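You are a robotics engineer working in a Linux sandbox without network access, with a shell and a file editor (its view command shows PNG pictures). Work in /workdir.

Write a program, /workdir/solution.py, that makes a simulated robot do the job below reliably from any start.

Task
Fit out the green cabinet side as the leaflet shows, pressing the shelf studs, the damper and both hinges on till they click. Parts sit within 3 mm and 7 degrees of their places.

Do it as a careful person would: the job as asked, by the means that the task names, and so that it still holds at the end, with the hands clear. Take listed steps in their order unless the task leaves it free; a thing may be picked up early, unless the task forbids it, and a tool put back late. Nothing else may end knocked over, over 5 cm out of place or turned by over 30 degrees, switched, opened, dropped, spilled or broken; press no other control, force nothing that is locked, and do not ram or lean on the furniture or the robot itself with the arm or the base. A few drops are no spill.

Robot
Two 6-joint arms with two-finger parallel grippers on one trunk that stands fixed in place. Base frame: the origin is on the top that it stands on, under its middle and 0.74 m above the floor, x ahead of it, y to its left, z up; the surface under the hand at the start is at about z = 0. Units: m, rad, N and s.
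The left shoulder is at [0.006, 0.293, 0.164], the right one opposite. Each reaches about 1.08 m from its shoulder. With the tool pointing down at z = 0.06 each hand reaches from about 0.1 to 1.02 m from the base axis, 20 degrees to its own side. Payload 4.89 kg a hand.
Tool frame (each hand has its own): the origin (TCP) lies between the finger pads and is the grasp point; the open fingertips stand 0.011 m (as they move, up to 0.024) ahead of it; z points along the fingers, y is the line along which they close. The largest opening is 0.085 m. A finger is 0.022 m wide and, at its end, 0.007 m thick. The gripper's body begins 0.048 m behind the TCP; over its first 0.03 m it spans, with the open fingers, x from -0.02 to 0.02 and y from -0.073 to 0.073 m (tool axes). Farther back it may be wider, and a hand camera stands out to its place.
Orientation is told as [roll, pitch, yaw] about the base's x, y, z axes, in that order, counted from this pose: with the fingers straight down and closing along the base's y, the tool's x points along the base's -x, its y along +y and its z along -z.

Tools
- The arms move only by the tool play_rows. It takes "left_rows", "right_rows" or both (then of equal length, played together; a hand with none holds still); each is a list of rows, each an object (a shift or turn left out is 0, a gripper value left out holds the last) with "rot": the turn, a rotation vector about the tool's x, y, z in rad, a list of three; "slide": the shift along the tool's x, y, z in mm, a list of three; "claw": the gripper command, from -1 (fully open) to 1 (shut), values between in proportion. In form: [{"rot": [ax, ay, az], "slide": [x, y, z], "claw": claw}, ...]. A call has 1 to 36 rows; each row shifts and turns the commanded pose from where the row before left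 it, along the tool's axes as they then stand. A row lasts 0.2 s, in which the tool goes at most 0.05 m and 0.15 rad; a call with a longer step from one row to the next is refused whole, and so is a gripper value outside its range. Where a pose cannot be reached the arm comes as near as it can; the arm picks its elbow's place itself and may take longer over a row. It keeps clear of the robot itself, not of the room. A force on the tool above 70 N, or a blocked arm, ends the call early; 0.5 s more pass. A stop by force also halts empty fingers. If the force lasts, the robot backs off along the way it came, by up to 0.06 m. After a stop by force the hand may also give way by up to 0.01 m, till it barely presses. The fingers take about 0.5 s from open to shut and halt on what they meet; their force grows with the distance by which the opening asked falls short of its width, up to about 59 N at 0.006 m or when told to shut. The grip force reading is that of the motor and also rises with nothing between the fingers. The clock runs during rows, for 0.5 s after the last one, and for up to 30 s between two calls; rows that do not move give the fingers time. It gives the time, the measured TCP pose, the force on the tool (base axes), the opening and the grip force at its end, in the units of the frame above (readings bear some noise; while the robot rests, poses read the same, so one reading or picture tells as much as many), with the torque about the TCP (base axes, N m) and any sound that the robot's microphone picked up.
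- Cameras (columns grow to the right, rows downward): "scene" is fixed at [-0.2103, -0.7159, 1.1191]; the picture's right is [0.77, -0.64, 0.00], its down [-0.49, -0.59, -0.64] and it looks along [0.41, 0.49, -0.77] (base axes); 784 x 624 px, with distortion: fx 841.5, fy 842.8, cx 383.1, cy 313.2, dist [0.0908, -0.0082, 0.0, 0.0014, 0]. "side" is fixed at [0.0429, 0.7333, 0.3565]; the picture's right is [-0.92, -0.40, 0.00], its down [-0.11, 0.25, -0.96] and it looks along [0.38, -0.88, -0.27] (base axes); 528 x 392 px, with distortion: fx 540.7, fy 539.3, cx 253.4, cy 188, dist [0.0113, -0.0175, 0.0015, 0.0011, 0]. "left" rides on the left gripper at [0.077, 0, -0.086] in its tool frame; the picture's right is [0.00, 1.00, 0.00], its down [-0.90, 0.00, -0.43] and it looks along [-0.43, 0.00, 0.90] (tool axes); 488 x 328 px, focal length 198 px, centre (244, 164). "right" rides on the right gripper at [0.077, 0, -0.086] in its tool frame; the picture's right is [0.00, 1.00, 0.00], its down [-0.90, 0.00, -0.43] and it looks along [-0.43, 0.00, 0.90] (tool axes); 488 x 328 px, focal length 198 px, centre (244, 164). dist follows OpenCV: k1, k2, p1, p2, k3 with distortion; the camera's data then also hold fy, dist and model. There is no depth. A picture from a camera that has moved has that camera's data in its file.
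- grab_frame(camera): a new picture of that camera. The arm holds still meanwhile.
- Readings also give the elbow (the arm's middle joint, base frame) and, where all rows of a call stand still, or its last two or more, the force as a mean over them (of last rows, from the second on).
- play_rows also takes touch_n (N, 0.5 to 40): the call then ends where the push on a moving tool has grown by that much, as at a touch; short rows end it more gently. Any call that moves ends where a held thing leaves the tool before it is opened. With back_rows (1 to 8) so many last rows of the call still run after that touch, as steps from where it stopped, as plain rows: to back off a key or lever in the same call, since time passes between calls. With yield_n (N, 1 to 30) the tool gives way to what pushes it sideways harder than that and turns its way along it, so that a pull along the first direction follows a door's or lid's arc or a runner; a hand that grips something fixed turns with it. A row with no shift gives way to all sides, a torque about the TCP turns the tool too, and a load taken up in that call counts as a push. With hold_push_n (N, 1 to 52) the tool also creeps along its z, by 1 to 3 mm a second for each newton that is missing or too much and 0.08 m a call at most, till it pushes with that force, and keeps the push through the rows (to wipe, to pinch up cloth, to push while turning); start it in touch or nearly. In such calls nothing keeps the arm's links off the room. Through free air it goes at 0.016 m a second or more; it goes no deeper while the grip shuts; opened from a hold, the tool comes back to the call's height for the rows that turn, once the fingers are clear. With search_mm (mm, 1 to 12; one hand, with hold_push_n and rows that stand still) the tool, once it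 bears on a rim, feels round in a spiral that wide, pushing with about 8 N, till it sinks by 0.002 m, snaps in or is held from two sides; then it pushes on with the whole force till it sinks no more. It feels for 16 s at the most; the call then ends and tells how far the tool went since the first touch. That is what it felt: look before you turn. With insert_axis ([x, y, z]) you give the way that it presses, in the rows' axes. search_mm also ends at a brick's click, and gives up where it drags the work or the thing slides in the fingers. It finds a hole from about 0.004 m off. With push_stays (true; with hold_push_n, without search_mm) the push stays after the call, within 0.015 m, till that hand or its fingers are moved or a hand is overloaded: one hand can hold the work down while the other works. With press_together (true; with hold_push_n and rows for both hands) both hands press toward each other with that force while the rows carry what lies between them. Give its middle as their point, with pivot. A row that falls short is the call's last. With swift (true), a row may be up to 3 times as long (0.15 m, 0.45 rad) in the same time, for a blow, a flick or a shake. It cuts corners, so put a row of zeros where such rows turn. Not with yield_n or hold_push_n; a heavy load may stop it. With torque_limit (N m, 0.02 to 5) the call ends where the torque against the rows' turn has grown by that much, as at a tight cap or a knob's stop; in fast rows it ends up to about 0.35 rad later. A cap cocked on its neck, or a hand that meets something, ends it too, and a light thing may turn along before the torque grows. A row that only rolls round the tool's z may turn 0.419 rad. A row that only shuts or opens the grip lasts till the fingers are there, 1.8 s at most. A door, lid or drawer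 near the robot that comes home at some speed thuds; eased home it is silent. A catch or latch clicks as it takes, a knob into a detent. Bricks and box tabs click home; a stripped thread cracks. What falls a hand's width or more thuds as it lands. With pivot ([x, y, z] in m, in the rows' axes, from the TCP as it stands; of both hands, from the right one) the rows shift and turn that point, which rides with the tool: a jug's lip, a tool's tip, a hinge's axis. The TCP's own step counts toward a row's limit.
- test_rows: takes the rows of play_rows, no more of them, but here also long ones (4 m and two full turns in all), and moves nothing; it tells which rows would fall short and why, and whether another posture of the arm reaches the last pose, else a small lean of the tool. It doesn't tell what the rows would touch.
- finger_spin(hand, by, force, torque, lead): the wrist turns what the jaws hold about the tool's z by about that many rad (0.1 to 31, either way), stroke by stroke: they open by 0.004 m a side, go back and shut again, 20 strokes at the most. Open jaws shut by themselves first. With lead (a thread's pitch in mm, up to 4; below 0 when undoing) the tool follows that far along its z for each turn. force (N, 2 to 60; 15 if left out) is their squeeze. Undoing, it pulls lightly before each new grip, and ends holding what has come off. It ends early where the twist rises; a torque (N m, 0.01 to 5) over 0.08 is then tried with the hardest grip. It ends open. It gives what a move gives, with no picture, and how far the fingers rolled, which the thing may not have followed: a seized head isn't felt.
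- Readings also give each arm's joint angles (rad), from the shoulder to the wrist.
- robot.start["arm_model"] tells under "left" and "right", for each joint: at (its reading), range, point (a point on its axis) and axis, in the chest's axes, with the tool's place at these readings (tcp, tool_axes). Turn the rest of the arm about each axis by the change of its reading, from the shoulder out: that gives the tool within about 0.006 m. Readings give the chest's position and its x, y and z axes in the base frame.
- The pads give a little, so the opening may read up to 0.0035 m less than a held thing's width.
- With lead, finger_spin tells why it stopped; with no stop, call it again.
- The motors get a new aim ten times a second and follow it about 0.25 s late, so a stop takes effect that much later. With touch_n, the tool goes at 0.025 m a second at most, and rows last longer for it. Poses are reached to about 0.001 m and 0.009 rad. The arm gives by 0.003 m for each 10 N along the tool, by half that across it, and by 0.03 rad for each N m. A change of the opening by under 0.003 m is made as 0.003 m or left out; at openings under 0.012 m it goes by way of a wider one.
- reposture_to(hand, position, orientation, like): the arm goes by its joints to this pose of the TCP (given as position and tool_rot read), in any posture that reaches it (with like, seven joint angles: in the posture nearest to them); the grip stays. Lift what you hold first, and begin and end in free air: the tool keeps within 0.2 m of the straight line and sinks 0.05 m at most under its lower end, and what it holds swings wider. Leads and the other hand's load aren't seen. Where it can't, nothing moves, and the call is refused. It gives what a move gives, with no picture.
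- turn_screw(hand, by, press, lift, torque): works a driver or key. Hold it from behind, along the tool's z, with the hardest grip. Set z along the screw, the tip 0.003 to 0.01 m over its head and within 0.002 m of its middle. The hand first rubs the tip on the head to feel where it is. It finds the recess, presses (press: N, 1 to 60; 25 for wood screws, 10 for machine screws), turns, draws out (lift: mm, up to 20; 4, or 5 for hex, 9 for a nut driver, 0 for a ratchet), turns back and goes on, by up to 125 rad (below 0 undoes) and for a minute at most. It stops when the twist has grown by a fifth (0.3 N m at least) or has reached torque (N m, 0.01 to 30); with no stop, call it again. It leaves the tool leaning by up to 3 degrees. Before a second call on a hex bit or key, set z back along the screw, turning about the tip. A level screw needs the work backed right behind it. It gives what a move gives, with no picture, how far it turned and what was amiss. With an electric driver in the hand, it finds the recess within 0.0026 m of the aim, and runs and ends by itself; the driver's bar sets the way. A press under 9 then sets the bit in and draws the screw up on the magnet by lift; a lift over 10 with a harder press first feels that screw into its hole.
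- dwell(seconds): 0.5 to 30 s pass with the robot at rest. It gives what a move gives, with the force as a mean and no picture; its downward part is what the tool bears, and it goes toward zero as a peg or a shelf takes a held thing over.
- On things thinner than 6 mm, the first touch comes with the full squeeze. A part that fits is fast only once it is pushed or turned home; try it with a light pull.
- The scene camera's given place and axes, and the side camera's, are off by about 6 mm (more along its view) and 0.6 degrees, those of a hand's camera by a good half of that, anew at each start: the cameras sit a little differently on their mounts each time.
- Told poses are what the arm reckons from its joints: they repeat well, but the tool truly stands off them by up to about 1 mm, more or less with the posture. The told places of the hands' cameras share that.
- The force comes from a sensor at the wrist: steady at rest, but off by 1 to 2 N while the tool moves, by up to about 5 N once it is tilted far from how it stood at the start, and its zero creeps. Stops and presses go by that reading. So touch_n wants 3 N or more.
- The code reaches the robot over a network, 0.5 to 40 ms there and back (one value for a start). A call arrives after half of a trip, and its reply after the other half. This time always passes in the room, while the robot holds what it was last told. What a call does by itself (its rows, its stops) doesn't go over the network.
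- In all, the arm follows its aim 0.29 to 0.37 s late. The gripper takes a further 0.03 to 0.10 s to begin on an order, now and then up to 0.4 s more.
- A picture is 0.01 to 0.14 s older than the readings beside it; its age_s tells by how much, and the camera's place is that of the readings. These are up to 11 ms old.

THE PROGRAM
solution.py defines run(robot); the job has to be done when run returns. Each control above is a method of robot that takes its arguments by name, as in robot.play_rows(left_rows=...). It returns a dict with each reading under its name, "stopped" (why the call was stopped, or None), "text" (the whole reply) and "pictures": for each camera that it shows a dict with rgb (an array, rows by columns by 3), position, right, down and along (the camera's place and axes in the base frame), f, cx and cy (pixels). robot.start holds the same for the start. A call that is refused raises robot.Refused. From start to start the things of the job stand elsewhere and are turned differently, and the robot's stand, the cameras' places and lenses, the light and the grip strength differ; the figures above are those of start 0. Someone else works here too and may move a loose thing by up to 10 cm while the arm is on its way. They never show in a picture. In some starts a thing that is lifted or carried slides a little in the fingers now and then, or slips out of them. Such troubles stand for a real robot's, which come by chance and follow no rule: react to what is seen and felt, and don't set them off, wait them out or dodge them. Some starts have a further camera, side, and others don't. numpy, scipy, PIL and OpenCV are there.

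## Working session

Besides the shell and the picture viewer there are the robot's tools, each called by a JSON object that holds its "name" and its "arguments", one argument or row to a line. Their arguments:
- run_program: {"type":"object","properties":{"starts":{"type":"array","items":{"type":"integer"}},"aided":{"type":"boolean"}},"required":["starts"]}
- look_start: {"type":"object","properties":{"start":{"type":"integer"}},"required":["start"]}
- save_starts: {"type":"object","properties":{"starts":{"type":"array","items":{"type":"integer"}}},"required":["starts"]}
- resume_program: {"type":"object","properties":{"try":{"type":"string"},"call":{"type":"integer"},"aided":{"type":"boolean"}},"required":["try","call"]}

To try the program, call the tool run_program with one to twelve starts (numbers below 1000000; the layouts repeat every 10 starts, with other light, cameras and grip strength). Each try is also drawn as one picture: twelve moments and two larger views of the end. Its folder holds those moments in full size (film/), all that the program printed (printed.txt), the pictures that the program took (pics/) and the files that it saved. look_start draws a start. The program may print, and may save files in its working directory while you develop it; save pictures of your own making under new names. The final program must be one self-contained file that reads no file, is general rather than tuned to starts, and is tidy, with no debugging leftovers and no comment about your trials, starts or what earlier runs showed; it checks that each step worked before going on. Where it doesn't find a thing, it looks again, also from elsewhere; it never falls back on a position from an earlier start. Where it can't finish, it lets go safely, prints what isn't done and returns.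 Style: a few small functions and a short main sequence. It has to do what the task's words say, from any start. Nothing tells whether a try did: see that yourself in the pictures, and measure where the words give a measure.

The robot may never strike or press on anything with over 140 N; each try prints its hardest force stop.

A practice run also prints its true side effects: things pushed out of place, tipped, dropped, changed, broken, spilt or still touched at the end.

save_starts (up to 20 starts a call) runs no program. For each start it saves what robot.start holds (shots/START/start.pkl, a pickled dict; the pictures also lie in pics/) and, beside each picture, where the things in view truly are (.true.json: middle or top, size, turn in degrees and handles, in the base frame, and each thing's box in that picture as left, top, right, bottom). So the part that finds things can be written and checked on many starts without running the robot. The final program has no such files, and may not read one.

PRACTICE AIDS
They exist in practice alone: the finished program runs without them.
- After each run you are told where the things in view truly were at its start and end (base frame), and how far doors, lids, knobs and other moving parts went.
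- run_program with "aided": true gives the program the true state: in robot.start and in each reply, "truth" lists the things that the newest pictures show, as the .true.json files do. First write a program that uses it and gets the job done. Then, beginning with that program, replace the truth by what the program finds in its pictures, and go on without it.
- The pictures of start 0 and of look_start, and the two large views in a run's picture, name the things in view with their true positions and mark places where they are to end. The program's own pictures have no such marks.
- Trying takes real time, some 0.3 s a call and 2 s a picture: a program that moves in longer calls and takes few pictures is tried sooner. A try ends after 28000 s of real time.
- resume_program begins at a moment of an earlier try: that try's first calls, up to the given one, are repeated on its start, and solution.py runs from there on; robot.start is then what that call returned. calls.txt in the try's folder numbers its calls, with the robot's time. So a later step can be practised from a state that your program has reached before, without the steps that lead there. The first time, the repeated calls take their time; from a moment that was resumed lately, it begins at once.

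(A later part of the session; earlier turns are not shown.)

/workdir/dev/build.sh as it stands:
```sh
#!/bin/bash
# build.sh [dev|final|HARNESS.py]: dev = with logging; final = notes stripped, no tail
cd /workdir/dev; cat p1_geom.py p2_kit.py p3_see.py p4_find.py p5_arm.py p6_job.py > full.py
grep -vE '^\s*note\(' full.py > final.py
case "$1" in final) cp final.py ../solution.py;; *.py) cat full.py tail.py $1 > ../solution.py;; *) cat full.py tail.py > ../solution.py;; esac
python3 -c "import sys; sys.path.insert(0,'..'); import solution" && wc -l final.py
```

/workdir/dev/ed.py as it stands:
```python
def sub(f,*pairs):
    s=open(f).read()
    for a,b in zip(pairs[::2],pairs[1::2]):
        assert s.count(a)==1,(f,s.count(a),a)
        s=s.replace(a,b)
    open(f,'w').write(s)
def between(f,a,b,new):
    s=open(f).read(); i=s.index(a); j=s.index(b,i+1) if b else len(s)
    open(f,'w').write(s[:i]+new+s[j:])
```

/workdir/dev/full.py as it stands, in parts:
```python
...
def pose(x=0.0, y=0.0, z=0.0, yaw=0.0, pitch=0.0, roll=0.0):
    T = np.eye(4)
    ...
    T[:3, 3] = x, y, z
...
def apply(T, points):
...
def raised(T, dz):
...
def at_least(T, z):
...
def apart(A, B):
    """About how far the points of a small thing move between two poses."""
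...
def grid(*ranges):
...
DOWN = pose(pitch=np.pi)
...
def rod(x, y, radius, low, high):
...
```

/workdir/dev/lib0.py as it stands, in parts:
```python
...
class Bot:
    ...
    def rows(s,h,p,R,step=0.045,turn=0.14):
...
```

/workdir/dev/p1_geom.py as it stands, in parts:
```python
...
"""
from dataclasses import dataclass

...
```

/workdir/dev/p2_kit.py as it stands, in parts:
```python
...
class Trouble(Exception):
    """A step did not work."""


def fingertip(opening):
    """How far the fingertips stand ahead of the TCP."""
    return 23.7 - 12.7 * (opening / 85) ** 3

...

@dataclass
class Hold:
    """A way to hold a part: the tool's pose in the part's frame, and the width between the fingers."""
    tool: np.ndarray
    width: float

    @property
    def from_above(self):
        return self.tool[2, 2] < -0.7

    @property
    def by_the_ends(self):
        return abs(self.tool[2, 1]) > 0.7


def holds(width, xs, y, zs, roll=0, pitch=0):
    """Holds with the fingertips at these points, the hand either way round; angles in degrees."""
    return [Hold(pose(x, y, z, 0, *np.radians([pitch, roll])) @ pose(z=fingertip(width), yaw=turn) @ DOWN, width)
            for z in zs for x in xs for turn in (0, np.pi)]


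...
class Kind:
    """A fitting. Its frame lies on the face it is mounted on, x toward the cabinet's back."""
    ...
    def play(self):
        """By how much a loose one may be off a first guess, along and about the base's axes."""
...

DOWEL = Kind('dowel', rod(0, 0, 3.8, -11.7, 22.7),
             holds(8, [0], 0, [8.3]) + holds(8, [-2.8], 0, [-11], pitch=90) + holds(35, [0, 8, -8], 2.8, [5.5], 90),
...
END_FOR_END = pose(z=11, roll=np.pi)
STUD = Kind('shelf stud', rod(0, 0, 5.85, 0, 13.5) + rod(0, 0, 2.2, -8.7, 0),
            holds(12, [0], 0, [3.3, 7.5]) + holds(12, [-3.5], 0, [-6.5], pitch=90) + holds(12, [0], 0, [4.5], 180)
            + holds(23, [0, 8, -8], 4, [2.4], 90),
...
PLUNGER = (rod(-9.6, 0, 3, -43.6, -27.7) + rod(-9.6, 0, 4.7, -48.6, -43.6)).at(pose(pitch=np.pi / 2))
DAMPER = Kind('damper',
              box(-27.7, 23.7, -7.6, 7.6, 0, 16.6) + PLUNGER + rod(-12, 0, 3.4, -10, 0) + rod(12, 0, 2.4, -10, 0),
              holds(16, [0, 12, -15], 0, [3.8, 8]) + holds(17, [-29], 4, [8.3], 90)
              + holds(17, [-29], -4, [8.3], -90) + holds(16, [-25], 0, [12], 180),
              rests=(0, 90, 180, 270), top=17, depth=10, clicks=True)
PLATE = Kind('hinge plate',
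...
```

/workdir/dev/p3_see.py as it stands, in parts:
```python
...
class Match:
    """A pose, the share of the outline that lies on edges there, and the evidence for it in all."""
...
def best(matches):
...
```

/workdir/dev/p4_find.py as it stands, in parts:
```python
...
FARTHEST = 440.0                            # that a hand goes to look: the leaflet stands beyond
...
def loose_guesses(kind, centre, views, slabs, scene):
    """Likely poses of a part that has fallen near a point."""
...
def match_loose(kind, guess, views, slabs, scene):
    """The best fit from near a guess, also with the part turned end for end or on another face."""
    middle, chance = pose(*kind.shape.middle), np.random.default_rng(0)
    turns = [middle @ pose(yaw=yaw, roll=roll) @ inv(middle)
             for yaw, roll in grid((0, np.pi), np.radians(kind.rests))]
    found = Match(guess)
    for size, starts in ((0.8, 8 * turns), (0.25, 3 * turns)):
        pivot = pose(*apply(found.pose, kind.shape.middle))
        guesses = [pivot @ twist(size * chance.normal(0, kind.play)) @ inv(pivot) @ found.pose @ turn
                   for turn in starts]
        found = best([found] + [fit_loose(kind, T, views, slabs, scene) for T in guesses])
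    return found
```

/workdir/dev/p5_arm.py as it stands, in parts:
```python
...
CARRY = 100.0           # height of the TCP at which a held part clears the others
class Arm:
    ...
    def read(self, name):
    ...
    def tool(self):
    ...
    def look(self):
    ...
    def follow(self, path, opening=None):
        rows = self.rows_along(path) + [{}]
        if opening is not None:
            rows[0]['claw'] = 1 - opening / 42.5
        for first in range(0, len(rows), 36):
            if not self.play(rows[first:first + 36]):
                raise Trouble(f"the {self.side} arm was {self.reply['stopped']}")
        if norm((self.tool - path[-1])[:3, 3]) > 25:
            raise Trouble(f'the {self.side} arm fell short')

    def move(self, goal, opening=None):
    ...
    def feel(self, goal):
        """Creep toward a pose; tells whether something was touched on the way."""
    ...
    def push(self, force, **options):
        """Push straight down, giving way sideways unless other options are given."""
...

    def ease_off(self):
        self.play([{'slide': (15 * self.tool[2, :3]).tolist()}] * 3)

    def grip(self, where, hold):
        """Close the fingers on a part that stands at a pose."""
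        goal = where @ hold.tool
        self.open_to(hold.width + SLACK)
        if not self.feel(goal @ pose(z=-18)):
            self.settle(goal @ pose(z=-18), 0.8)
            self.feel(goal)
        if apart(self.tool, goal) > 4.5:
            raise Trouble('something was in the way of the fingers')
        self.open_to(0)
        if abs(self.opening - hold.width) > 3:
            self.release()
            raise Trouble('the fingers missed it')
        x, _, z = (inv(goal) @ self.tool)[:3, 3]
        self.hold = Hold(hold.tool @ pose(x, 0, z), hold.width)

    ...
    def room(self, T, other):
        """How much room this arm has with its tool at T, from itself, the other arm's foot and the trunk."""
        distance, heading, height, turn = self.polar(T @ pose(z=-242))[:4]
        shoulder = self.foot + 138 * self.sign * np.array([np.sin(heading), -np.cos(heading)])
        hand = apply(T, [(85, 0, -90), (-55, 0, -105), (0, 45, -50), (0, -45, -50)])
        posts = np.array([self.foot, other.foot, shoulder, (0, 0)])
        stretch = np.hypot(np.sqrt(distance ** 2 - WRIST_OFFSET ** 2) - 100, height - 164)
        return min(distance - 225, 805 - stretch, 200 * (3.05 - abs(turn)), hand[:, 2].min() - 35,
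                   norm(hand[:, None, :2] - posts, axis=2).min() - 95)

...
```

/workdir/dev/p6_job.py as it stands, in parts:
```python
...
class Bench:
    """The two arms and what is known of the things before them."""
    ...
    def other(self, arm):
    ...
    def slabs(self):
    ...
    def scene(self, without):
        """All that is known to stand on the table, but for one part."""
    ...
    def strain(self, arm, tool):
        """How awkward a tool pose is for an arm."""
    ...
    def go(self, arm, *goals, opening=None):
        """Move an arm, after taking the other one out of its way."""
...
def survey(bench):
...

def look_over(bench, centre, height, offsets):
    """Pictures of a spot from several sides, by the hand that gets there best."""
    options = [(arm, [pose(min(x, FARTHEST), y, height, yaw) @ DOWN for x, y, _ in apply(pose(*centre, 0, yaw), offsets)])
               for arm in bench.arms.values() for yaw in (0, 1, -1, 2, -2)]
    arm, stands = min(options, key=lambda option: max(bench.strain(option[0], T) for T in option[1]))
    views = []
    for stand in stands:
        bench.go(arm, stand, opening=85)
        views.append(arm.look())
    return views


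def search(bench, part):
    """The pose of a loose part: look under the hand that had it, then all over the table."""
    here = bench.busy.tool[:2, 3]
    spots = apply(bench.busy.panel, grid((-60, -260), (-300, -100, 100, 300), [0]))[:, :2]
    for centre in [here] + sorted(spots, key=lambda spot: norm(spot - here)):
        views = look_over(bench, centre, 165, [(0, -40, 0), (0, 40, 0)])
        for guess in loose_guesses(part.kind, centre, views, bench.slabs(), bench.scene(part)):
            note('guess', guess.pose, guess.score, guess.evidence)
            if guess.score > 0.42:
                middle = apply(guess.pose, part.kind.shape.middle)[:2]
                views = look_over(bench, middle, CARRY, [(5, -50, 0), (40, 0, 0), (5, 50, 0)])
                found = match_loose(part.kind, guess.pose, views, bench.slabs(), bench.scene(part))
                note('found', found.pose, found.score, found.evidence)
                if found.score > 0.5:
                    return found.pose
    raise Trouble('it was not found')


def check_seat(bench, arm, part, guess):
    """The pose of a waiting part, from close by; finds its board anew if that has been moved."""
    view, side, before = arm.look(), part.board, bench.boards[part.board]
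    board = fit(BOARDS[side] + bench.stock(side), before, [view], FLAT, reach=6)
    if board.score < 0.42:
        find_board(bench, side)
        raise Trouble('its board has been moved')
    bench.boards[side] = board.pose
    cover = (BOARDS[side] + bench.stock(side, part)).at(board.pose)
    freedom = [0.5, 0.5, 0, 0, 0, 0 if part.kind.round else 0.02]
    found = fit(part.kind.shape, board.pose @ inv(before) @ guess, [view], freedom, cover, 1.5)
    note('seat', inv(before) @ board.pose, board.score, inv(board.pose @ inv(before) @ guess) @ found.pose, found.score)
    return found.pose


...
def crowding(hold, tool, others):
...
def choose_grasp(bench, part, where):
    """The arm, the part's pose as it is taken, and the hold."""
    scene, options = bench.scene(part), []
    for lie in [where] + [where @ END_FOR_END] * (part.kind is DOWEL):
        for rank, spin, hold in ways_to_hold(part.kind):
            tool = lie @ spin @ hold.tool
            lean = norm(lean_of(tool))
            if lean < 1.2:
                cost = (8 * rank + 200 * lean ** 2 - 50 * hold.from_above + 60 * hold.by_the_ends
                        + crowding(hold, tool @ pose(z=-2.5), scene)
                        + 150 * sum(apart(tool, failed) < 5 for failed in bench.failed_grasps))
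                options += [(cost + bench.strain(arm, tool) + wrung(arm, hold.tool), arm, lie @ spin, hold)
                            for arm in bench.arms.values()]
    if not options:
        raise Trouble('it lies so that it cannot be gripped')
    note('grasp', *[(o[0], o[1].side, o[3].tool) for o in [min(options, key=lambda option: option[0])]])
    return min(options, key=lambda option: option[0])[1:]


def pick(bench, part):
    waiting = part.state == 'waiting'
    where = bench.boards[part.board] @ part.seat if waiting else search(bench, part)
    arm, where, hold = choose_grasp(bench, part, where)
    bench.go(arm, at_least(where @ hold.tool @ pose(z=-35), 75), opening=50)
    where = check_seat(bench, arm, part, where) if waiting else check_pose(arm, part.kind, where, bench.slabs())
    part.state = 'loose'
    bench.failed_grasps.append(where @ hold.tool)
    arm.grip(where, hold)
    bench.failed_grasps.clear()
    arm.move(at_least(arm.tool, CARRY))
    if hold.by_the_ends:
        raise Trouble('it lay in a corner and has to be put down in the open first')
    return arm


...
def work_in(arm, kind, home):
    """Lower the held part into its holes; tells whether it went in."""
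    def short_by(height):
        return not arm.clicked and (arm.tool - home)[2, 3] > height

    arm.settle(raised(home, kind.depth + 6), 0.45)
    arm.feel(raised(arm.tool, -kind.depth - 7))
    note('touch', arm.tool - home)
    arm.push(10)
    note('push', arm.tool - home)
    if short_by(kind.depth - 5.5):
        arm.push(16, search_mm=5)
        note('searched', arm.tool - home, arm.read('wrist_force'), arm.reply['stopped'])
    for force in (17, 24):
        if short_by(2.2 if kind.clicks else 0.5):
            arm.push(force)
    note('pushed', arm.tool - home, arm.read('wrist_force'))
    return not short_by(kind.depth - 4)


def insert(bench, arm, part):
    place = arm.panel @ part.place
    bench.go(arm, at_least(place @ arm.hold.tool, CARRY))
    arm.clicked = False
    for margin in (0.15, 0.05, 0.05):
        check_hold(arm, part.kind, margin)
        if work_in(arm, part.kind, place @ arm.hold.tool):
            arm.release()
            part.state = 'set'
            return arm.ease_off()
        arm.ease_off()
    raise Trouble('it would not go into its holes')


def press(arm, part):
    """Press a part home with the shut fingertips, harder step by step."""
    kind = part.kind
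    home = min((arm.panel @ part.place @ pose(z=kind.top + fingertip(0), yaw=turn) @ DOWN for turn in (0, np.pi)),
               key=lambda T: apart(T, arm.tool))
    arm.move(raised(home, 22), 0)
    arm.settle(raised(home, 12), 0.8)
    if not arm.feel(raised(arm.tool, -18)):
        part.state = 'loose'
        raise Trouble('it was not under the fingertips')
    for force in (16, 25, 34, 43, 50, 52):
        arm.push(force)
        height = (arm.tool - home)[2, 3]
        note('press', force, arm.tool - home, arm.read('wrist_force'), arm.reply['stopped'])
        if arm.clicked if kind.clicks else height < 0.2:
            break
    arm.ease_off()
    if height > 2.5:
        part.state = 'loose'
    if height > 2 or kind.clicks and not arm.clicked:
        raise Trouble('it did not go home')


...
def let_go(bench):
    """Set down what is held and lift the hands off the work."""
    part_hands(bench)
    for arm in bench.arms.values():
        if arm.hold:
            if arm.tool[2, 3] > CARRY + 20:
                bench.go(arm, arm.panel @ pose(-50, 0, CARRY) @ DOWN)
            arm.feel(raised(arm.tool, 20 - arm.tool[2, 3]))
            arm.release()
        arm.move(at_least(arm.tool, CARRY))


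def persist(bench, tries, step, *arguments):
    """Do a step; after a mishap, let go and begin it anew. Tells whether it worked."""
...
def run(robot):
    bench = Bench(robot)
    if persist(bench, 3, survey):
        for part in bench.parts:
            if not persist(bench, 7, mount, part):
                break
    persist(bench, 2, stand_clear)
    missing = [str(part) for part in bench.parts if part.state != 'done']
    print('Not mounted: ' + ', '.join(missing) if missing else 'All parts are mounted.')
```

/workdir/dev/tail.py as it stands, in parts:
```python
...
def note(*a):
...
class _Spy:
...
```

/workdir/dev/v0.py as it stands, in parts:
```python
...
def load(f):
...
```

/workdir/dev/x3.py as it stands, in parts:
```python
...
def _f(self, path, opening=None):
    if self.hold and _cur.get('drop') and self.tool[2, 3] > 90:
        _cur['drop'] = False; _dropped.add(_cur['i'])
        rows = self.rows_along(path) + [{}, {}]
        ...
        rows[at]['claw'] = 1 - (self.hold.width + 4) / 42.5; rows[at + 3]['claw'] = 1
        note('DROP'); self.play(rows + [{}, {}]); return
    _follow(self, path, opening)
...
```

```bash
cd /workdir/dev; python3 - <<'E'
from ed import *
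sub('p2_kit.py','''
    @property
    def by_the_ends(self):
        return abs(self.tool[2, 1]) > 0.7
''','',"    width: float\n","    width: float\n    makeshift: bool = False     # only good for lifting the part out of a corner\n")
between('p2_kit.py','def holds(','@dataclass\nclass Kind','''def holds(width, xs, y, zs, roll=0, pitch=0, makeshift=False):
    """Holds with the fingertips at these points, the hand either way round; angles in degrees."""
    tips = [pose(x, y, z, 0, *np.radians([pitch, roll])) for z in zs for x in xs]
    return [Hold(tip @ pose(z=fingertip(width), yaw=turn) @ DOWN, width, makeshift)
            for tip in tips for turn in (0, np.pi)]


''')
between('p2_kit.py','DOWEL = Kind(','PLUNGER = ','''DOWEL = Kind('dowel', rod(0, 0, 3.8, -11.7, 22.7),
             holds(8, [0], 0, [8.3]) + holds(8, [-2.8], 0, [-11, -7], pitch=90)
             + holds(8, [-2.8], 0, [5.5, 0, -19], pitch=90, makeshift=True)
             + holds(35, [0, 8, -8], 2.8, [5.5], 90, makeshift=True),
             rests=(0, 90), top=23, depth=12, round=True, yellow=0.04)
END_FOR_END = pose(z=11, roll=np.pi)    # leaves a dowel as it is
STUD = Kind('shelf stud', rod(0, 0, 5.85, 0, 13.5) + rod(0, 0, 2.2, -8.7, 0),
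            holds(12, [0], 0, [3.3, 7.5]) + holds(12, [-3.5], 0, [-6.5], pitch=90) + holds(12, [0], 0, [4.5], 180)
            + holds(12, [-3.5], 0, [2, 10, 19], pitch=90, makeshift=True)
            + holds(23, [0, 8, -8], 4, [2.4], 90, makeshift=True),
            rests=(0, 90, 180), top=14, depth=9, round=True, clicks=True, yellow=0.25)
''')
sub('p2_kit.py',"+ holds(16, [-25], 0, [12], 180),","+ holds(16, [-25], 0, [12], 180)\n             + holds(17, [0, 22], 0, [8.3], 90, makeshift=True) + holds(17, [0, 22], 0, [8.3], -90, makeshift=True),")
sub('p4_find.py','''    """The best fit from near a guess, also with the part turned end for end or on another face."""''','''    """The best fit from near a guess, also with the part turned end for end or rolled over."""''',
"grid((0, np.pi), np.radians(kind.rests))]\n    found = Match(guess)\n    for size, starts in ((0.8, 8 * turns), (0.25, 3 * turns)):",
"np.radians(grid((0, 180), 3 * kind.rests + tuple(range(0, 360, 45))))]\n    found = Match(guess)\n    for size, starts in ((0.8, 2 * turns), (0.5, 8 * turns[:1]), (0.25, turns)):")
sub('p5_arm.py','''    def ease_off(self):''','''    def drag(self, goal, force):
        """Shift sideways to over a pose, pushing all the while."""
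        shift = (goal - self.tool)[:2, 3] @ self.tool[:2, :3]
        self.play([{'slide': (shift / 2).tolist()}] * 2 + [{}], hold_push_n=force)

    def ease_off(self):''',
'''            self.feel(goal)
        if apart(self.tool, goal) > 4.5:
''','''            if self.feel(goal):
                self.move(self.tool @ pose(z=-1))
        if apart(self.tool, goal) > 4.5:
''')
sub('p6_job.py',"60 * hold.by_the_ends","30 * hold.makeshift","if hold.by_the_ends:","if hold.makeshift:",
"crowding(hold, tool @ pose(z=-2.5), scene)","crowding(hold, raised(tool, 3.5), scene)",
"cost = (8 * rank + 200 * lean ** 2","cost = (8 * rank + (400 if part.kind.round else 150) * lean",
'''        raise Trouble('it was not under the fingertips')
''','''        raise Trouble('it was not under the fingertips')
    touched = arm.tool
''','''            break
    arm.ease_off()
''','''            break
    if kind is DOWEL:
        arm.drag(touched, force)    # the arm gives sideways under load, and a dowel leans along with it
        note('press', force, arm.tool - home, arm.read('wrist_force'), touched - home)
    arm.ease_off()
''','''            if arm.tool[2, 3] > CARRY + 20:
                bench.go(arm, arm.panel @ pose(-50, 0, CARRY) @ DOWN)
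''','''            bench.go(arm, at_least(arm.panel @ pose(-40, -40) @ DOWN, CARRY))
''','''    arm.push(10)
    note('push', arm.tool - home)
    if short_by(kind.depth - 5.5):
        arm.push(16, search_mm=5)
        note('searched', arm.tool - home, arm.read('wrist_force'), arm.reply['stopped'])
    for force in (17, 24):
        if short_by(2.2 if kind.clicks else 0.5):
            arm.push(force)
''','''    for force, progress in ((10, 2.5), (17, 3), (24, 5)):
        if force == 10 or short_by(2.2 if kind.clicks else 0.5):
            arm.push(force)
        if short_by(kind.depth - progress):
            note('push', arm.tool - home)
            arm.push(force + 5, search_mm=5)
            note('searched', arm.tool - home, arm.read('wrist_force'), arm.reply['stopped'])
''',"persist(bench, 7, mount, part)","persist(bench, 10, mount, part)")
between('p6_job.py','def look_over(','def check_seat(','''def look_over(bench, centre, height, offsets):
    """Pictures of a spot from several sides, by the hand that gets there best."""
    options = []
    for yaw, back in grid((0, 1, -1, 2, -2), (0, 50, 100)):
        spots = apply(pose(*centre, 0, yaw) @ pose(back), offsets)
        stands = [pose(min(x, FARTHEST), y, height, yaw) @ DOWN for x, y, _ in spots]
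        options += [(back + max(bench.strain(arm, T) for T in stands), arm, stands) for arm in bench.arms.values()]
    _, arm, stands = min(options, key=lambda option: option[0])
    views = []
    for stand in stands:
        bench.go(arm, stand, opening=85)
        views.append(arm.look())
    return views


def search(bench, part):
    """The pose of a loose part: look under the hand that had it, then all over the table."""
    here, known = bench.busy.tool[:2, 3], (bench.slabs(), bench.scene(part))
    spots = apply(bench.busy.panel, grid((-50, -220), (-300, -100, 100, 300), [0]))[:, :2]
    found = Match(pose())
    for centre in [here] + sorted(spots, key=lambda spot: norm(spot - here)):
        views = look_over(bench, centre, 165, [(0, -40, 0), (0, 40, 0)])
        for guess in loose_guesses(part.kind, centre, views, *known):
            note('guess', guess.pose, guess.score, guess.evidence)
            if guess.score > 0.42:
                middle = apply(guess.pose, part.kind.shape.middle)[:2]
                views = look_over(bench, middle, CARRY, [(5, -50, 0), (40, 0, 0), (5, 50, 0)])
                found = max(found, match_loose(part.kind, guess.pose, views, *known), key=lambda match: match.score)
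                note('found', found.pose, found.score, found.evidence)
                if found.score > 0.58:
                    return found.pose
    if found.score < 0.45:
        raise Trouble('it was not found')
    return found.pose


''')
sub('p5_arm.py',"        return min(distance - 225,","        return min(distance - 225, norm(T[:2, 3] - other.foot) - 160,")
E
cat > x4.py <<'E'

def run(robot):
    robot = _Spy(robot); bench = Bench(robot)
    try:
        survey(bench)
        for part in bench.parts[:2]: persist(bench, 3, mount, part)
    finally: _pk.dump(_LOG, open('log.pkl', 'wb'))
E
./build.sh x4.py; grep -h " grasp " ../runs/015*/notes.txt | awk '{print $4}' | tr -d '(' | sort -n | tail -8 | tr '\n' ' '; python3 - <<'E'
import pickle,glob,numpy as np
for d in sorted(glob.glob('/workdir/runs/01[567]*')):
    L=pickle.load(open(d+'/log.pkl','rb'))
    m=min((np.hypot(e[3][0,3]-6,e[3][1,3]+(293 if e[2]=='left' else -293)),e[1],e[2]) for e in L if e[0]=='look')
    if m[0]<200: print(d[-11:],m)
E
```

```text
1089 final.py
88.77 99.62 128.40 132.43 134.31 136.06 389.14 444.69 /015_start1 (np.float64(194.15151299951282), 159, 'left')
015_start21 (np.float64(194.15151299951282), 152, 'left')
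015_start25 (np.float64(137.7347087701571), 229, 'right')
/015_start3 (np.float64(185.7415677763058), 193, 'right')
015_start31 (np.float64(192.4676076642509), 158, 'left')
/015_start6 (np.float64(176.7554808202563), 186, 'right')
/015_start8 (np.float64(162.7083894579502), 222, 'right')
016_start53 (np.float64(184.944370014337), 202, 'left')
016_start55 (np.float64(138.26134673147084), 278, 'right')
017_start61 (np.float64(136.52047465490296), 215, 'right')
017_start62 (np.float64(107.97782179688566), 319, 'left')
017_start66 (np.float64(174.46632912972063), 324, 'right')
```

```bash
cd /workdir/dev; python3 - <<'E'
from ed import *
sub('p5_arm.py',"        return min(distance - 225, norm(T[:2, 3] - other.foot) - 160,","        return min(distance - 225,","raise Trouble(f'the {self.side} arm fell short')","raise OutOfReach(f'the {self.side} arm fell short')")
sub('p2_kit.py','''    """A step did not work."""
''','''    """A step did not work."""


class OutOfReach(Trouble):
    """An arm did not get all the way."""
''')
sub('p1_geom.py',"from dataclasses","from contextlib import suppress\nfrom dataclasses")
sub('p6_job.py',"(0, 50, 100)):","(0, 45)):","        bench.go(arm, stand, opening=85)\n","        with suppress(OutOfReach):\n            bench.go(arm, stand, opening=85)\n",
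"grid((-50, -220),","grid((-40, -200),")
E
./build.sh x4.py
```

```text
1095 final.py
```

{"name": "run_program", "arguments": {
  "starts": [1,20,21,25,57],
  "aided": true
}}

```text
start 1: the program ran to its end; ended at 162 s after 92 calls; force stops 0; side effects: none; picture: runs/018_start1/film.png
truly, at the start (base frame, m): hinge plate middle [0.225, 0.229, 0.018], turned -83.0 degrees; beech dowel middle [0.301, 0.223, 0.022], turned -83.0 degrees; hinge plate middle [0.174, -0.339, 0.018], turned -86.0 degrees; beech dowel middle [0.248, -0.318, 0.022], turned -86.0 degrees; cabinet hinge middle [0.243, 0.312, 0.03], turned -83.0 degrees; shelf stud middle [0.296, 0.264, 0.019], turned -83.0 degrees; cabinet hinge middle [0.209, -0.417, 0.03], turned -86.0 degrees; shelf stud middle [0.251, -0.36, 0.019], turned -86.0 degrees; door damper middle [0.297, -0.335, 0.02], turned -86.0 degrees; leaflet middle [0.628, -0.017, 0.133], turned -84.0 degrees; screw box middle [0.68, -0.64, 0.024], turned -73.0 degrees
truly, at the end (base frame, m): hinge plate middle [0.225, 0.229, 0.018], turned -83.0 degrees; beech dowel middle [0.407, 0.068, 0.023], turned -83.0 degrees; hinge plate middle [0.174, -0.339, 0.018], turned -86.0 degrees; beech dowel middle [0.407, -0.228, 0.023], turned -59.0 degrees; cabinet hinge middle [0.243, 0.312, 0.03], turned -83.0 degrees; shelf stud middle [0.296, 0.264, 0.019], turned -83.0 degrees; cabinet hinge middle [0.209, -0.417, 0.03], turned -86.0 degrees; shelf stud middle [0.251, -0.36, 0.019], turned -86.0 degrees; door damper middle [0.297, -0.335, 0.02], turned -86.0 degrees; fittings board middle [0.24, -0.368, 0.018], turned -86.0 degrees; leaflet middle [0.628, -0.017, 0.133], turned -84.0 degrees

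start 20: the program ran to its end; ended at 146 s after 89 calls; force stops 0; side effects: none; picture: runs/018_start20/film.png
truly, at the start (base frame, m): hinge plate middle [0.357, 0.182, 0.018], turned -62.0 degrees; beech dowel middle [0.431, 0.203, 0.022], turned -62.0 degrees; hinge plate middle [0.344, -0.398, 0.018], turned -84.0 degrees; beech dowel middle [0.417, -0.373, 0.022], turned -84.0 degrees; cabinet hinge middle [0.345, 0.266, 0.03], turned -62.0 degrees; shelf stud middle [0.411, 0.24, 0.019], turned -62.0 degrees; cabinet hinge middle [0.382, -0.474, 0.03], turned -84.0 degrees; shelf stud middle [0.421, -0.415, 0.019], turned -84.0 degrees; door damper middle [0.466, -0.388, 0.02], turned -84.0 degrees; leaflet middle [0.659, -0.049, 0.133], turned -92.0 degrees; screw box middle [0.68, -0.64, 0.024], turned -73.0 degrees; fittings board middle [0.41, -0.425, 0.018], turned -84.0 degrees; fittings board middle [0.369, 0.227, 0.018], turned -62.0 degrees
truly, at the end (base frame, m): hinge plate middle [0.357, 0.182, 0.018], turned -62.0 degrees; beech dowel middle [0.407, 0.068, 0.023], turned -60.0 degrees; hinge plate middle [0.344, -0.398, 0.018], turned -84.0 degrees; beech dowel middle [0.407, -0.228, 0.024], turned -59.0 degrees; cabinet hinge middle [0.345, 0.266, 0.03], turned -62.0 degrees; shelf stud middle [0.411, 0.24, 0.019], turned -62.0 degrees; cabinet hinge middle [0.382, -0.474, 0.03], turned -84.0 degrees; shelf stud middle [0.421, -0.415, 0.019], turned -84.0 degrees; door damper middle [0.466, -0.388, 0.02], turned -84.0 degrees; fittings board middle [0.41, -0.425, 0.018], turned -84.0 degrees; leaflet middle [0.659, -0.049, 0.133], turned -92.0 degrees

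start 21: the program ran to its end; ended at 152 s after 91 calls; force stops 0; side effects: none; picture: runs/018_start21/film.png
truly, at the start (base frame, m): hinge plate middle [0.225, 0.229, 0.018], turned -83.0 degrees; beech dowel middle [0.301, 0.223, 0.022], turned -83.0 degrees; hinge plate middle [0.174, -0.339, 0.018], turned -86.0 degrees; beech dowel middle [0.248, -0.318, 0.022], turned -86.0 degrees; cabinet hinge middle [0.243, 0.312, 0.03], turned -83.0 degrees; shelf stud middle [0.296, 0.264, 0.019], turned -83.0 degrees; cabinet hinge middle [0.209, -0.417, 0.03], turned -86.0 degrees; shelf stud middle [0.251, -0.36, 0.019], turned -86.0 degrees; door damper middle [0.297, -0.335, 0.02], turned -86.0 degrees; leaflet middle [0.628, -0.017, 0.133], turned -84.0 degrees; screw box middle [0.68, -0.64, 0.024], turned -73.0 degrees
truly, at the end (base frame, m): hinge plate middle [0.225, 0.229, 0.018], turned -83.0 degrees; beech dowel middle [0.407, 0.068, 0.023], turned -90.0 degrees; hinge plate middle [0.174, -0.339, 0.018], turned -86.0 degrees; beech dowel middle [0.407, -0.228, 0.024], turned -60.0 degrees; cabinet hinge middle [0.243, 0.312, 0.03], turned -83.0 degrees; shelf stud middle [0.296, 0.264, 0.019], turned -83.0 degrees; cabinet hinge middle [0.209, -0.417, 0.03], turned -86.0 degrees; shelf stud middle [0.251, -0.36, 0.019], turned -86.0 degrees; door damper middle [0.297, -0.335, 0.02], turned -86.0 degrees; fittings board middle [0.24, -0.369, 0.018], turned -86.0 degrees; leaflet middle [0.628, -0.017, 0.133], turned -84.0 degrees

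start 25: the program ran to its end; ended at 150 s after 87 calls; force stops 0; side effects: none; picture: runs/018_start25/film.png
truly, at the start (base frame, m): hinge plate middle [0.146, 0.149, 0.018], turned -57.0 degrees; beech dowel middle [0.218, 0.176, 0.022], turned -57.0 degrees; hinge plate middle [0.262, -0.423, 0.018], turned -73.0 degrees; beech dowel middle [0.329, -0.386, 0.022], turned -73.0 degrees; cabinet hinge middle [0.128, 0.232, 0.03], turned -57.0 degrees; shelf stud middle [0.196, 0.212, 0.019], turned -57.0 degrees; cabinet hinge middle [0.313, -0.492, 0.03], turned -73.0 degrees; shelf stud middle [0.341, -0.427, 0.019], turned -73.0 degrees; door damper middle [0.38, -0.392, 0.02], turned -73.0 degrees; leaflet middle [0.644, -0.059, 0.133], turned -86.0 degrees
truly, at the end (base frame, m): hinge plate middle [0.146, 0.149, 0.018], turned -58.0 degrees; beech dowel middle [0.408, 0.067, 0.024], turned -59.0 degrees; hinge plate middle [0.262, -0.423, 0.018], turned -73.0 degrees; beech dowel middle [0.407, -0.228, 0.024], turned -60.0 degrees; cabinet hinge middle [0.128, 0.232, 0.03], turned -58.0 degrees; shelf stud middle [0.196, 0.211, 0.019], turned -58.0 degrees; cabinet hinge middle [0.313, -0.492, 0.03], turned -73.0 degrees; shelf stud middle [0.341, -0.427, 0.019], turned -73.0 degrees; door damper middle [0.38, -0.392, 0.02], turned -73.0 degrees; fittings board middle [0.332, -0.438, 0.018], turned -73.0 degrees; leaflet middle [0.644, -0.059, 0.133], turned -86.0 degrees

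start 57: the program ran to its end; ended at 147 s after 88 calls; force stops 0; side effects: none; picture: runs/018_start57/film.png
truly, at the start (base frame, m): hinge plate middle [0.181, 0.226, 0.018], turned -107.0 degrees; beech dowel middle [0.248, 0.189, 0.022], turned -107.0 degrees; hinge plate middle [0.265, -0.356, 0.018], turned -92.0 degrees; beech dowel middle [0.34, -0.342, 0.022], turned -92.0 degrees; cabinet hinge middle [0.232, 0.294, 0.03], turned -107.0 degrees; shelf stud middle [0.26, 0.229, 0.019], turned -107.0 degrees; cabinet hinge middle [0.292, -0.437, 0.03], turned -92.0 degrees; shelf stud middle [0.339, -0.384, 0.019], turned -92.0 degrees; door damper middle [0.387, -0.364, 0.02], turned -92.0 degrees; leaflet middle [0.636, -0.125, 0.133], turned -95.0 degrees; screw box middle [0.68, -0.64, 0.024], turned -73.0 degrees; fittings board middle [0.327, -0.392, 0.018], turned -92.0 degrees
truly, at the end (base frame, m): hinge plate middle [0.181, 0.226, 0.018], turned -107.0 degrees; beech dowel middle [0.408, 0.067, 0.024], turned -105.0 degrees; hinge plate middle [0.265, -0.356, 0.018], turned -92.0 degrees; beech dowel middle [0.407, -0.228, 0.024], turned -59.0 degrees; cabinet hinge middle [0.232, 0.294, 0.03], turned -107.0 degrees; shelf stud middle [0.26, 0.229, 0.019], turned -107.0 degrees; cabinet hinge middle [0.292, -0.437, 0.03], turned -92.0 degrees; shelf stud middle [0.339, -0.384, 0.019], turned -92.0 degrees; door damper middle [0.387, -0.364, 0.02], turned -92.0 degrees; fittings board middle [0.327, -0.392, 0.018], turned -92.0 degrees; leaflet middle [0.636, -0.125, 0.133], turned -95.0 degrees
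```

```bash
cd /workdir/dev; python3 tilt2.py 0 '018*'; grep -h " press " ../runs/018_start2[15]/notes.txt
```

```text
/01t1 l tilt 2 w t-0.0,0.0,9.7 s0.1,-1.9,3.7 p-0.0,-1.8,-0.3 P25 0.9,0.3,-0.6 F1,-1 top seen [-0.  0.]
/01t1 r tilt 1 w t0.1,-0.9,7.7 p0.1,-0.6,4.5 P43 0.5,-1.2,-0.5 F-0,-1 top seen [0.6 0.2]
01820 l tilt 1 w t0.4,-0.6,10.1 p-0.1,-0.1,5.4 P34 1.2,-0.3,-0.8 F-0,-1 top seen [-0.1  0.3]
01820 r tilt 1 w t-0.0,0.5,9.2 p0.3,0.5,4.3 P34 0.2,0.2,0.1 F-0,1 top seen [-0.4 -0.4]
01821 l tilt 1 w t0.4,-0.2,9.6 p0.0,-0.7,-0.5 P16 0.2,-0.0,-0.8 F1,-0 top seen [-0.3 -0.1]
01821 r tilt 1 w t0.0,-0.3,8.8 p-0.3,-0.1,4.7 P43 1.0,-0.5,-0.9 F1,-2 top seen [ 0.1 -0.1]
01825 l tilt 4 w t0.6,0.2,8.5 p0.0,0.5,5.1 P34 1.2,-1.2,-0.1 F-2,0 top seen [ 0.5 -0.9]
01825 r tilt 1 w t0.5,0.1,7.6 p0.4,-0.1,0.2 P43 -0.1,0.3,0.2 F-2,1 top seen [-0.8 -0.2]
01857 l tilt 4 w t0.0,0.3,7.9 p0.3,-0.0,3.5 P34 0.8,-0.5,-0.4 F-1,-2 top seen [ 0.4 -0.5]
01857 r tilt 2 w t0.2,-0.0,8.8 p0.3,-0.3,4.9 P34 1.6,0.3,-0.1 F0,-1 top seen [ 0.2 -0.4]
[59 103s] press 16 [0.4, -0.0, -0.8] [-2.6, 0.0, 16.1] None
[60 104s] press 16 [0.2, -0.0, -0.8] [1.2, -0.5, 14.9] [0.3, 0.2, -0.4]
[84 143s] press 16 [0.5, -0.5, 4.6] [0.8, -1.2, 13.9] None
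[85 145s] press 25 [0.9, -1.0, 4.3] [0.4, -0.8, 23.6] None
[86 147s] press 34 [1.6, -1.5, 0.8] [-1.6, 1.7, 33.8] None
[87 148s] press 43 [1.4, -1.0, -0.8] [0.3, -1.4, 40.9] None
[88 150s] press 43 [1.0, -0.5, -0.9] [0.7, -2.1, 42.7] [0.3, 0.2, 5.2]
[54 98s] press 16 [0.8, -0.5, 5.0] [-0.7, 1.8, 17.2] None
[55 100s] press 25 [1.2, -1.0, 4.8] [-0.5, 0.5, 24.0] None
[56 102s] press 34 [1.2, -1.3, -0.1] [-3.1, 2.3, 32.5] None
[57 103s] press 34 [1.2, -1.2, -0.1] [-2.3, 0.3, 34.6] [0.7, -0.4, 5.5]
[80 141s] press 16 [0.5, 0.2, 0.6] [1.6, 0.7, 15.6] None
[81 143s] press 25 [0.4, 0.2, 0.5] [0.1, 0.3, 23.7] None
[82 145s] press 34 [0.2, -0.0, 0.4] [-0.4, 1.7, 34.4] None
[83 147s] press 43 [-0.1, 0.3, 0.2] [-0.8, -0.6, 42.3] None
[84 148s] press 43 [-0.1, 0.3, 0.2] [-2.0, 1.4, 42.8] [0.5, 0.2, 0.9]
```

```bash
cd /workdir/dev; python3 - <<'E'
from ed import *
between('p5_arm.py','    def drag(','    def ease_off(','''    def drag(self, goal, force):
        """Shift sideways to over a pose, pushing all the while."""
        for _ in range(3):
            shift = (goal - self.tool)[:2, 3] @ self.tool[:2, :3]
            if norm(shift) > 0.5:
                self.play([{'slide': (shift / 2).tolist()}] * 2 + [{}], hold_push_n=force)

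''')
sub('p6_job.py',"((10, 2.5), (17, 3), (24, 5))","((10, 1.5), (17, 2.5), (24, 5))","arm.drag(touched, force) ","arm.drag(touched, min(force, 25)) ")
sub('x3.py',"self.play(rows + [{}, {}]); return","self.play(rows[:at + 4] + [{}, {}]); return")
E
./build.sh x3.py
```

```text
1097 final.py
```

{"name": "run_program", "arguments": {
  "starts": [51,62,63,64,75,76],
  "aided": true
}}

```text
start 51: the program ran to its end; ended at 893 s after 515 calls; force stops 0; side effects: none; picture: runs/019_start51/film.png
truly, at the start (base frame, m): hinge plate middle [0.225, 0.229, 0.018], turned -83.0 degrees; beech dowel middle [0.301, 0.223, 0.022], turned -83.0 degrees; hinge plate middle [0.174, -0.339, 0.018], turned -86.0 degrees; beech dowel middle [0.248, -0.318, 0.022], turned -86.0 degrees; cabinet hinge middle [0.243, 0.312, 0.03], turned -83.0 degrees; shelf stud middle [0.296, 0.264, 0.019], turned -83.0 degrees; cabinet hinge middle [0.209, -0.417, 0.03], turned -86.0 degrees; shelf stud middle [0.251, -0.36, 0.019], turned -86.0 degrees; door damper middle [0.297, -0.335, 0.02], turned -86.0 degrees; leaflet middle [0.628, -0.017, 0.133], turned -84.0 degrees; screw box middle [0.68, -0.64, 0.024], turned -73.0 degrees
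truly, at the end (base frame, m): hinge plate middle [0.288, 0.025, 0.02], turned -90.0 degrees; beech dowel middle [0.407, 0.068, 0.023], turned -90.0 degrees; hinge plate middle [0.288, -0.185, 0.02], turned -90.0 degrees; beech dowel middle [0.407, -0.228, 0.024], turned -93.0 degrees; cabinet hinge middle [0.306, 0.123, 0.014], turned 107.0 degrees; shelf stud middle [0.295, -0.028, 0.021], turned 37.0 degrees; cabinet hinge middle [0.209, -0.417, 0.03], turned -86.0 degrees; shelf stud middle [0.407, -0.028, 0.021], turned 57.0 degrees; door damper middle [0.279, -0.11, 0.022], turned -90.0 degrees; fittings board middle [0.24, -0.368, 0.018], turned -86.0 degrees; screw box middle [0.68, -0.64, 0.024], turned -73.0 degrees
mount the dowel from the right board - it slipped out of the fingers
mount the shelf stud from the right board - it slipped out of the fingers
mount the shelf stud from the left board - it slipped out of the fingers
mount the shelf stud from the left board - it slipped out of the fingers
mount the hinge from the left board - it slipped out of the fingers
mount the hinge from the left board - something was in the way of the fingers
mount the hinge from the left board - something was in the way of the fingers
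mount the hinge from the left board - something was in the way of the fingers
mount the hinge from the left board - something was in the way of the fingers
mount the hinge from the left board - something was in the way of the fingers
mount the hinge from the left board - something was in the way of the fingers
mount the hinge from the left board - something was in the way of the fingers
mount the hinge from the left board - something was in the way of the fingers
mount the hinge from the left board - something was in the way of the fingers
Not mounted: the hinge from the left board, the hinge from the right board
real 732 cpu 158

start 62: the program ran to its end; ended at 641 s after 371 calls; force stops 0; side effects: none; picture: runs/019_start62/film.png
truly, at the start (base frame, m): hinge plate middle [0.169, 0.192, 0.018], turned -91.0 degrees; beech dowel middle [0.243, 0.175, 0.022], turned -91.0 degrees; hinge plate middle [0.261, -0.388, 0.018], turned -87.0 degrees; beech dowel middle [0.336, -0.369, 0.022], turned -87.0 degrees; cabinet hinge middle [0.2, 0.272, 0.03], turned -91.0 degrees; shelf stud middle [0.244, 0.217, 0.019], turned -91.0 degrees; cabinet hinge middle [0.294, -0.467, 0.03], turned -87.0 degrees; shelf stud middle [0.338, -0.41, 0.019], turned -87.0 degrees; door damper middle [0.384, -0.386, 0.02], turned -87.0 degrees; leaflet middle [0.63, -0.115, 0.133], turned -80.0 degrees; screw box middle [0.68, -0.64, 0.024], turned -73.0 degrees; fittings board middle [0.326, -0.419, 0.018], turned -87.0 degrees
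truly, at the end (base frame, m): hinge plate middle [0.288, 0.025, 0.02], turned -90.0 degrees; beech dowel middle [0.407, 0.068, 0.024], turned -127.0 degrees; hinge plate middle [0.288, -0.185, 0.02], turned -90.0 degrees; beech dowel middle [0.407, -0.228, 0.024], turned -60.0 degrees; cabinet hinge middle [0.265, 0.025, 0.026], turned -90.0 degrees; shelf stud middle [0.295, -0.028, 0.021], turned -90.0 degrees; cabinet hinge middle [0.265, -0.185, 0.026], turned -91.0 degrees; shelf stud middle [0.407, -0.028, 0.021], turned -13.0 degrees; door damper middle [0.278, -0.11, 0.022], turned -90.0 degrees; fittings board middle [0.326, -0.419, 0.018], turned -87.0 degrees; screw box middle [0.68, -0.64, 0.024], turned -73.0 degrees
mount the dowel from the left board - it slipped out of the fingers
mount the shelf stud from the right board - it slipped out of the fingers
mount the hinge from the left board - it slipped out of the fingers
All parts are mounted.
real 499 cpu 43

start 63: the program ran to its end; ended at 672 s after 413 calls; force stops 0; side effects: none; picture: runs/019_start63/film.png
truly, at the start (base frame, m): hinge plate middle [0.169, 0.199, 0.018], turned -85.0 degrees; beech dowel middle [0.245, 0.189, 0.022], turned -85.0 degrees; hinge plate middle [0.278, -0.332, 0.018], turned -87.0 degrees; beech dowel middle [0.352, -0.312, 0.022], turned -87.0 degrees; cabinet hinge middle [0.191, 0.281, 0.03], turned -85.0 degrees; shelf stud middle [0.242, 0.231, 0.019], turned -85.0 degrees; cabinet hinge middle [0.311, -0.41, 0.03], turned -87.0 degrees; shelf stud middle [0.354, -0.354, 0.019], turned -87.0 degrees; door damper middle [0.4, -0.329, 0.02], turned -87.0 degrees; leaflet middle [0.652, -0.17, 0.133], turned -99.0 degrees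; fittings board middle [0.342, -0.362, 0.018], turned -87.0 degrees; screw box middle [0.68, -0.64, 0.024], turned -73.0 degrees
truly, at the end (base frame, m): hinge plate middle [0.288, 0.025, 0.02], turned -90.0 degrees; beech dowel middle [0.407, 0.068, 0.023], turned -89.0 degrees; hinge plate middle [0.288, -0.185, 0.02], turned -90.0 degrees; beech dowel middle [0.408, -0.228, 0.024], turned 47.0 degrees; cabinet hinge middle [0.265, 0.025, 0.026], turned -90.0 degrees; shelf stud middle [0.295, -0.028, 0.021], turned 97.0 degrees; cabinet hinge middle [0.265, -0.185, 0.026], turned -90.0 degrees; shelf stud middle [0.407, -0.028, 0.021], turned -10.0 degrees; door damper middle [0.279, -0.11, 0.022], turned -90.0 degrees; fittings board middle [0.343, -0.362, 0.018], turned -87.0 degrees; screw box middle [0.68, -0.64, 0.024], turned -73.0 degrees
mount the dowel from the right board - it slipped out of the fingers
mount the dowel from the right board - it slipped out of the fingers
mount the shelf stud from the right board - it slipped out of the fingers
mount the hinge from the right board - it slipped out of the fingers
All parts are mounted.
real 520 cpu 60

start 64: the program ran to its end; ended at 706 s after 410 calls; force stops 0; side effects: none; picture: runs/019_start64/film.png
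truly, at the start (base frame, m): hinge plate middle [0.36, 0.228, 0.018], turned -61.0 degrees; beech dowel middle [0.433, 0.25, 0.022], turned -61.0 degrees; hinge plate middle [0.267, -0.366, 0.018], turned -74.0 degrees; beech dowel middle [0.334, -0.33, 0.022], turned -74.0 degrees; cabinet hinge middle [0.347, 0.312, 0.03], turned -61.0 degrees; shelf stud middle [0.413, 0.287, 0.019], turned -61.0 degrees; cabinet hinge middle [0.317, -0.435, 0.03], turned -74.0 degrees; shelf stud middle [0.346, -0.37, 0.019], turned -74.0 degrees; door damper middle [0.386, -0.336, 0.02], turned -74.0 degrees; leaflet middle [0.633, -0.016, 0.133], turned -81.0 degrees; fittings board middle [0.337, -0.381, 0.018], turned -74.0 degrees; screw box middle [0.68, -0.64, 0.024], turned -73.0 degrees
truly, at the end (base frame, m): hinge plate middle [0.288, 0.025, 0.02], turned -90.0 degrees; beech dowel middle [0.407, 0.068, 0.024], turned -60.0 degrees; hinge plate middle [0.288, -0.185, 0.02], turned -90.0 degrees; beech dowel middle [0.378, -0.008, 0.022], turned 172.0 degrees; cabinet hinge middle [0.265, 0.025, 0.026], turned -90.0 degrees; shelf stud middle [0.295, -0.028, 0.021], turned -64.0 degrees; cabinet hinge middle [0.265, -0.185, 0.026], turned -90.0 degrees; shelf stud middle [0.407, -0.028, 0.021], turned 150.0 degrees; door damper middle [0.279, -0.11, 0.022], turned -90.0 degrees; fittings board middle [0.337, -0.381, 0.018], turned -74.0 degrees; screw box middle [0.68, -0.64, 0.024], turned -73.0 degrees; fittings board middle [0.371, 0.273, 0.018], turned -61.0 degrees
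mount the shelf stud from the right board - it slipped out of the fingers
mount the shelf stud from the left board - it slipped out of the fingers
mount the damper from the right board - it slipped out of the fingers
mount the hinge plate from the right board - it slipped out of the fingers
mount the hinge plate from the right board - it slipped out of the fingers
All parts are mounted.
real 550 cpu 63

start 75: the program ran to its end; ended at 633 s after 412 calls; force stops 0; side effects: none; picture: runs/019_start75/film.png
truly, at the start (base frame, m): hinge plate middle [0.146, 0.149, 0.018], turned -57.0 degrees; beech dowel middle [0.218, 0.176, 0.022], turned -57.0 degrees; hinge plate middle [0.262, -0.423, 0.018], turned -73.0 degrees; beech dowel middle [0.329, -0.386, 0.022], turned -73.0 degrees; cabinet hinge middle [0.128, 0.232, 0.03], turned -57.0 degrees; shelf stud middle [0.196, 0.212, 0.019], turned -57.0 degrees; cabinet hinge middle [0.313, -0.492, 0.03], turned -73.0 degrees; shelf stud middle [0.341, -0.427, 0.019], turned -73.0 degrees; door damper middle [0.38, -0.392, 0.02], turned -73.0 degrees; leaflet middle [0.644, -0.059, 0.133], turned -86.0 degrees; screw box middle [0.68, -0.64, 0.024], turned -73.0 degrees; fittings board middle [0.332, -0.438, 0.018], turned -73.0 degrees
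truly, at the end (base frame, m): hinge plate middle [0.288, 0.025, 0.02], turned -90.0 degrees; beech dowel middle [0.407, 0.068, 0.024], turned -40.0 degrees; hinge plate middle [0.288, -0.185, 0.02], turned -90.0 degrees; beech dowel middle [0.407, -0.228, 0.024], turned -60.0 degrees; cabinet hinge middle [0.265, 0.025, 0.026], turned -90.0 degrees; shelf stud middle [0.295, -0.028, 0.021], turned -60.0 degrees; cabinet hinge middle [0.265, -0.185, 0.026], turned -90.0 degrees; shelf stud middle [0.407, -0.028, 0.021], turned 60.0 degrees; door damper middle [0.279, -0.11, 0.022], turned -90.0 degrees; fittings board middle [0.332, -0.438, 0.018], turned -73.0 degrees; screw box middle [0.68, -0.64, 0.024], turned -73.0 degrees
mount the dowel from the left board - it slipped out of the fingers
mount the damper from the right board - it slipped out of the fingers
mount the hinge plate from the left board - it slipped out of the fingers
All parts are mounted.
real 509 cpu 68

start 76: the program ran to its end; ended at 602 s after 357 calls; force stops 0; side effects: none; picture: runs/019_start76/film.png
truly, at the start (base frame, m): hinge plate middle [0.116, 0.192, 0.018], turned -112.0 degrees; beech dowel middle [0.18, 0.15, 0.022], turned -112.0 degrees; hinge plate middle [0.301, -0.357, 0.018], turned -71.0 degrees; beech dowel middle [0.366, -0.317, 0.022], turned -71.0 degrees; cabinet hinge middle [0.172, 0.256, 0.03], turned -112.0 degrees; shelf stud middle [0.195, 0.189, 0.019], turned -112.0 degrees; cabinet hinge middle [0.355, -0.423, 0.03], turned -71.0 degrees; shelf stud middle [0.38, -0.356, 0.019], turned -71.0 degrees; door damper middle [0.417, -0.32, 0.02], turned -71.0 degrees; leaflet middle [0.639, -0.098, 0.133], turned -97.0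 degrees; fittings board middle [0.371, -0.368, 0.018], turned -71.0 degrees; screw box middle [0.68, -0.64, 0.024], turned -73.0 degrees
truly, at the end (base frame, m): hinge plate middle [0.288, 0.025, 0.02], turned -90.0 degrees; beech dowel middle [0.407, 0.068, 0.023], turned 129.0 degrees; hinge plate middle [0.288, -0.185, 0.02], turned -90.0 degrees; beech dowel middle [0.407, -0.228, 0.024], turned -99.0 degrees; cabinet hinge middle [0.265, 0.025, 0.026], turned -90.0 degrees; shelf stud middle [0.295, -0.028, 0.021], turned -6.0 degrees; cabinet hinge middle [0.265, -0.185, 0.026], turned -90.0 degrees; shelf stud middle [0.407, -0.028, 0.021], turned -120.0 degrees; door damper middle [0.278, -0.11, 0.022], turned -90.0 degrees; fittings board middle [0.371, -0.368, 0.018], turned -71.0 degrees; screw box middle [0.68, -0.64, 0.024], turned -73.0 degrees
mount the dowel from the left board - it slipped out of the fingers
mount the dowel from the right board - it slipped out of the fingers
mount the shelf stud from the left board - it slipped out of the fingers
All parts are mounted.
real 456 cpu 34
```

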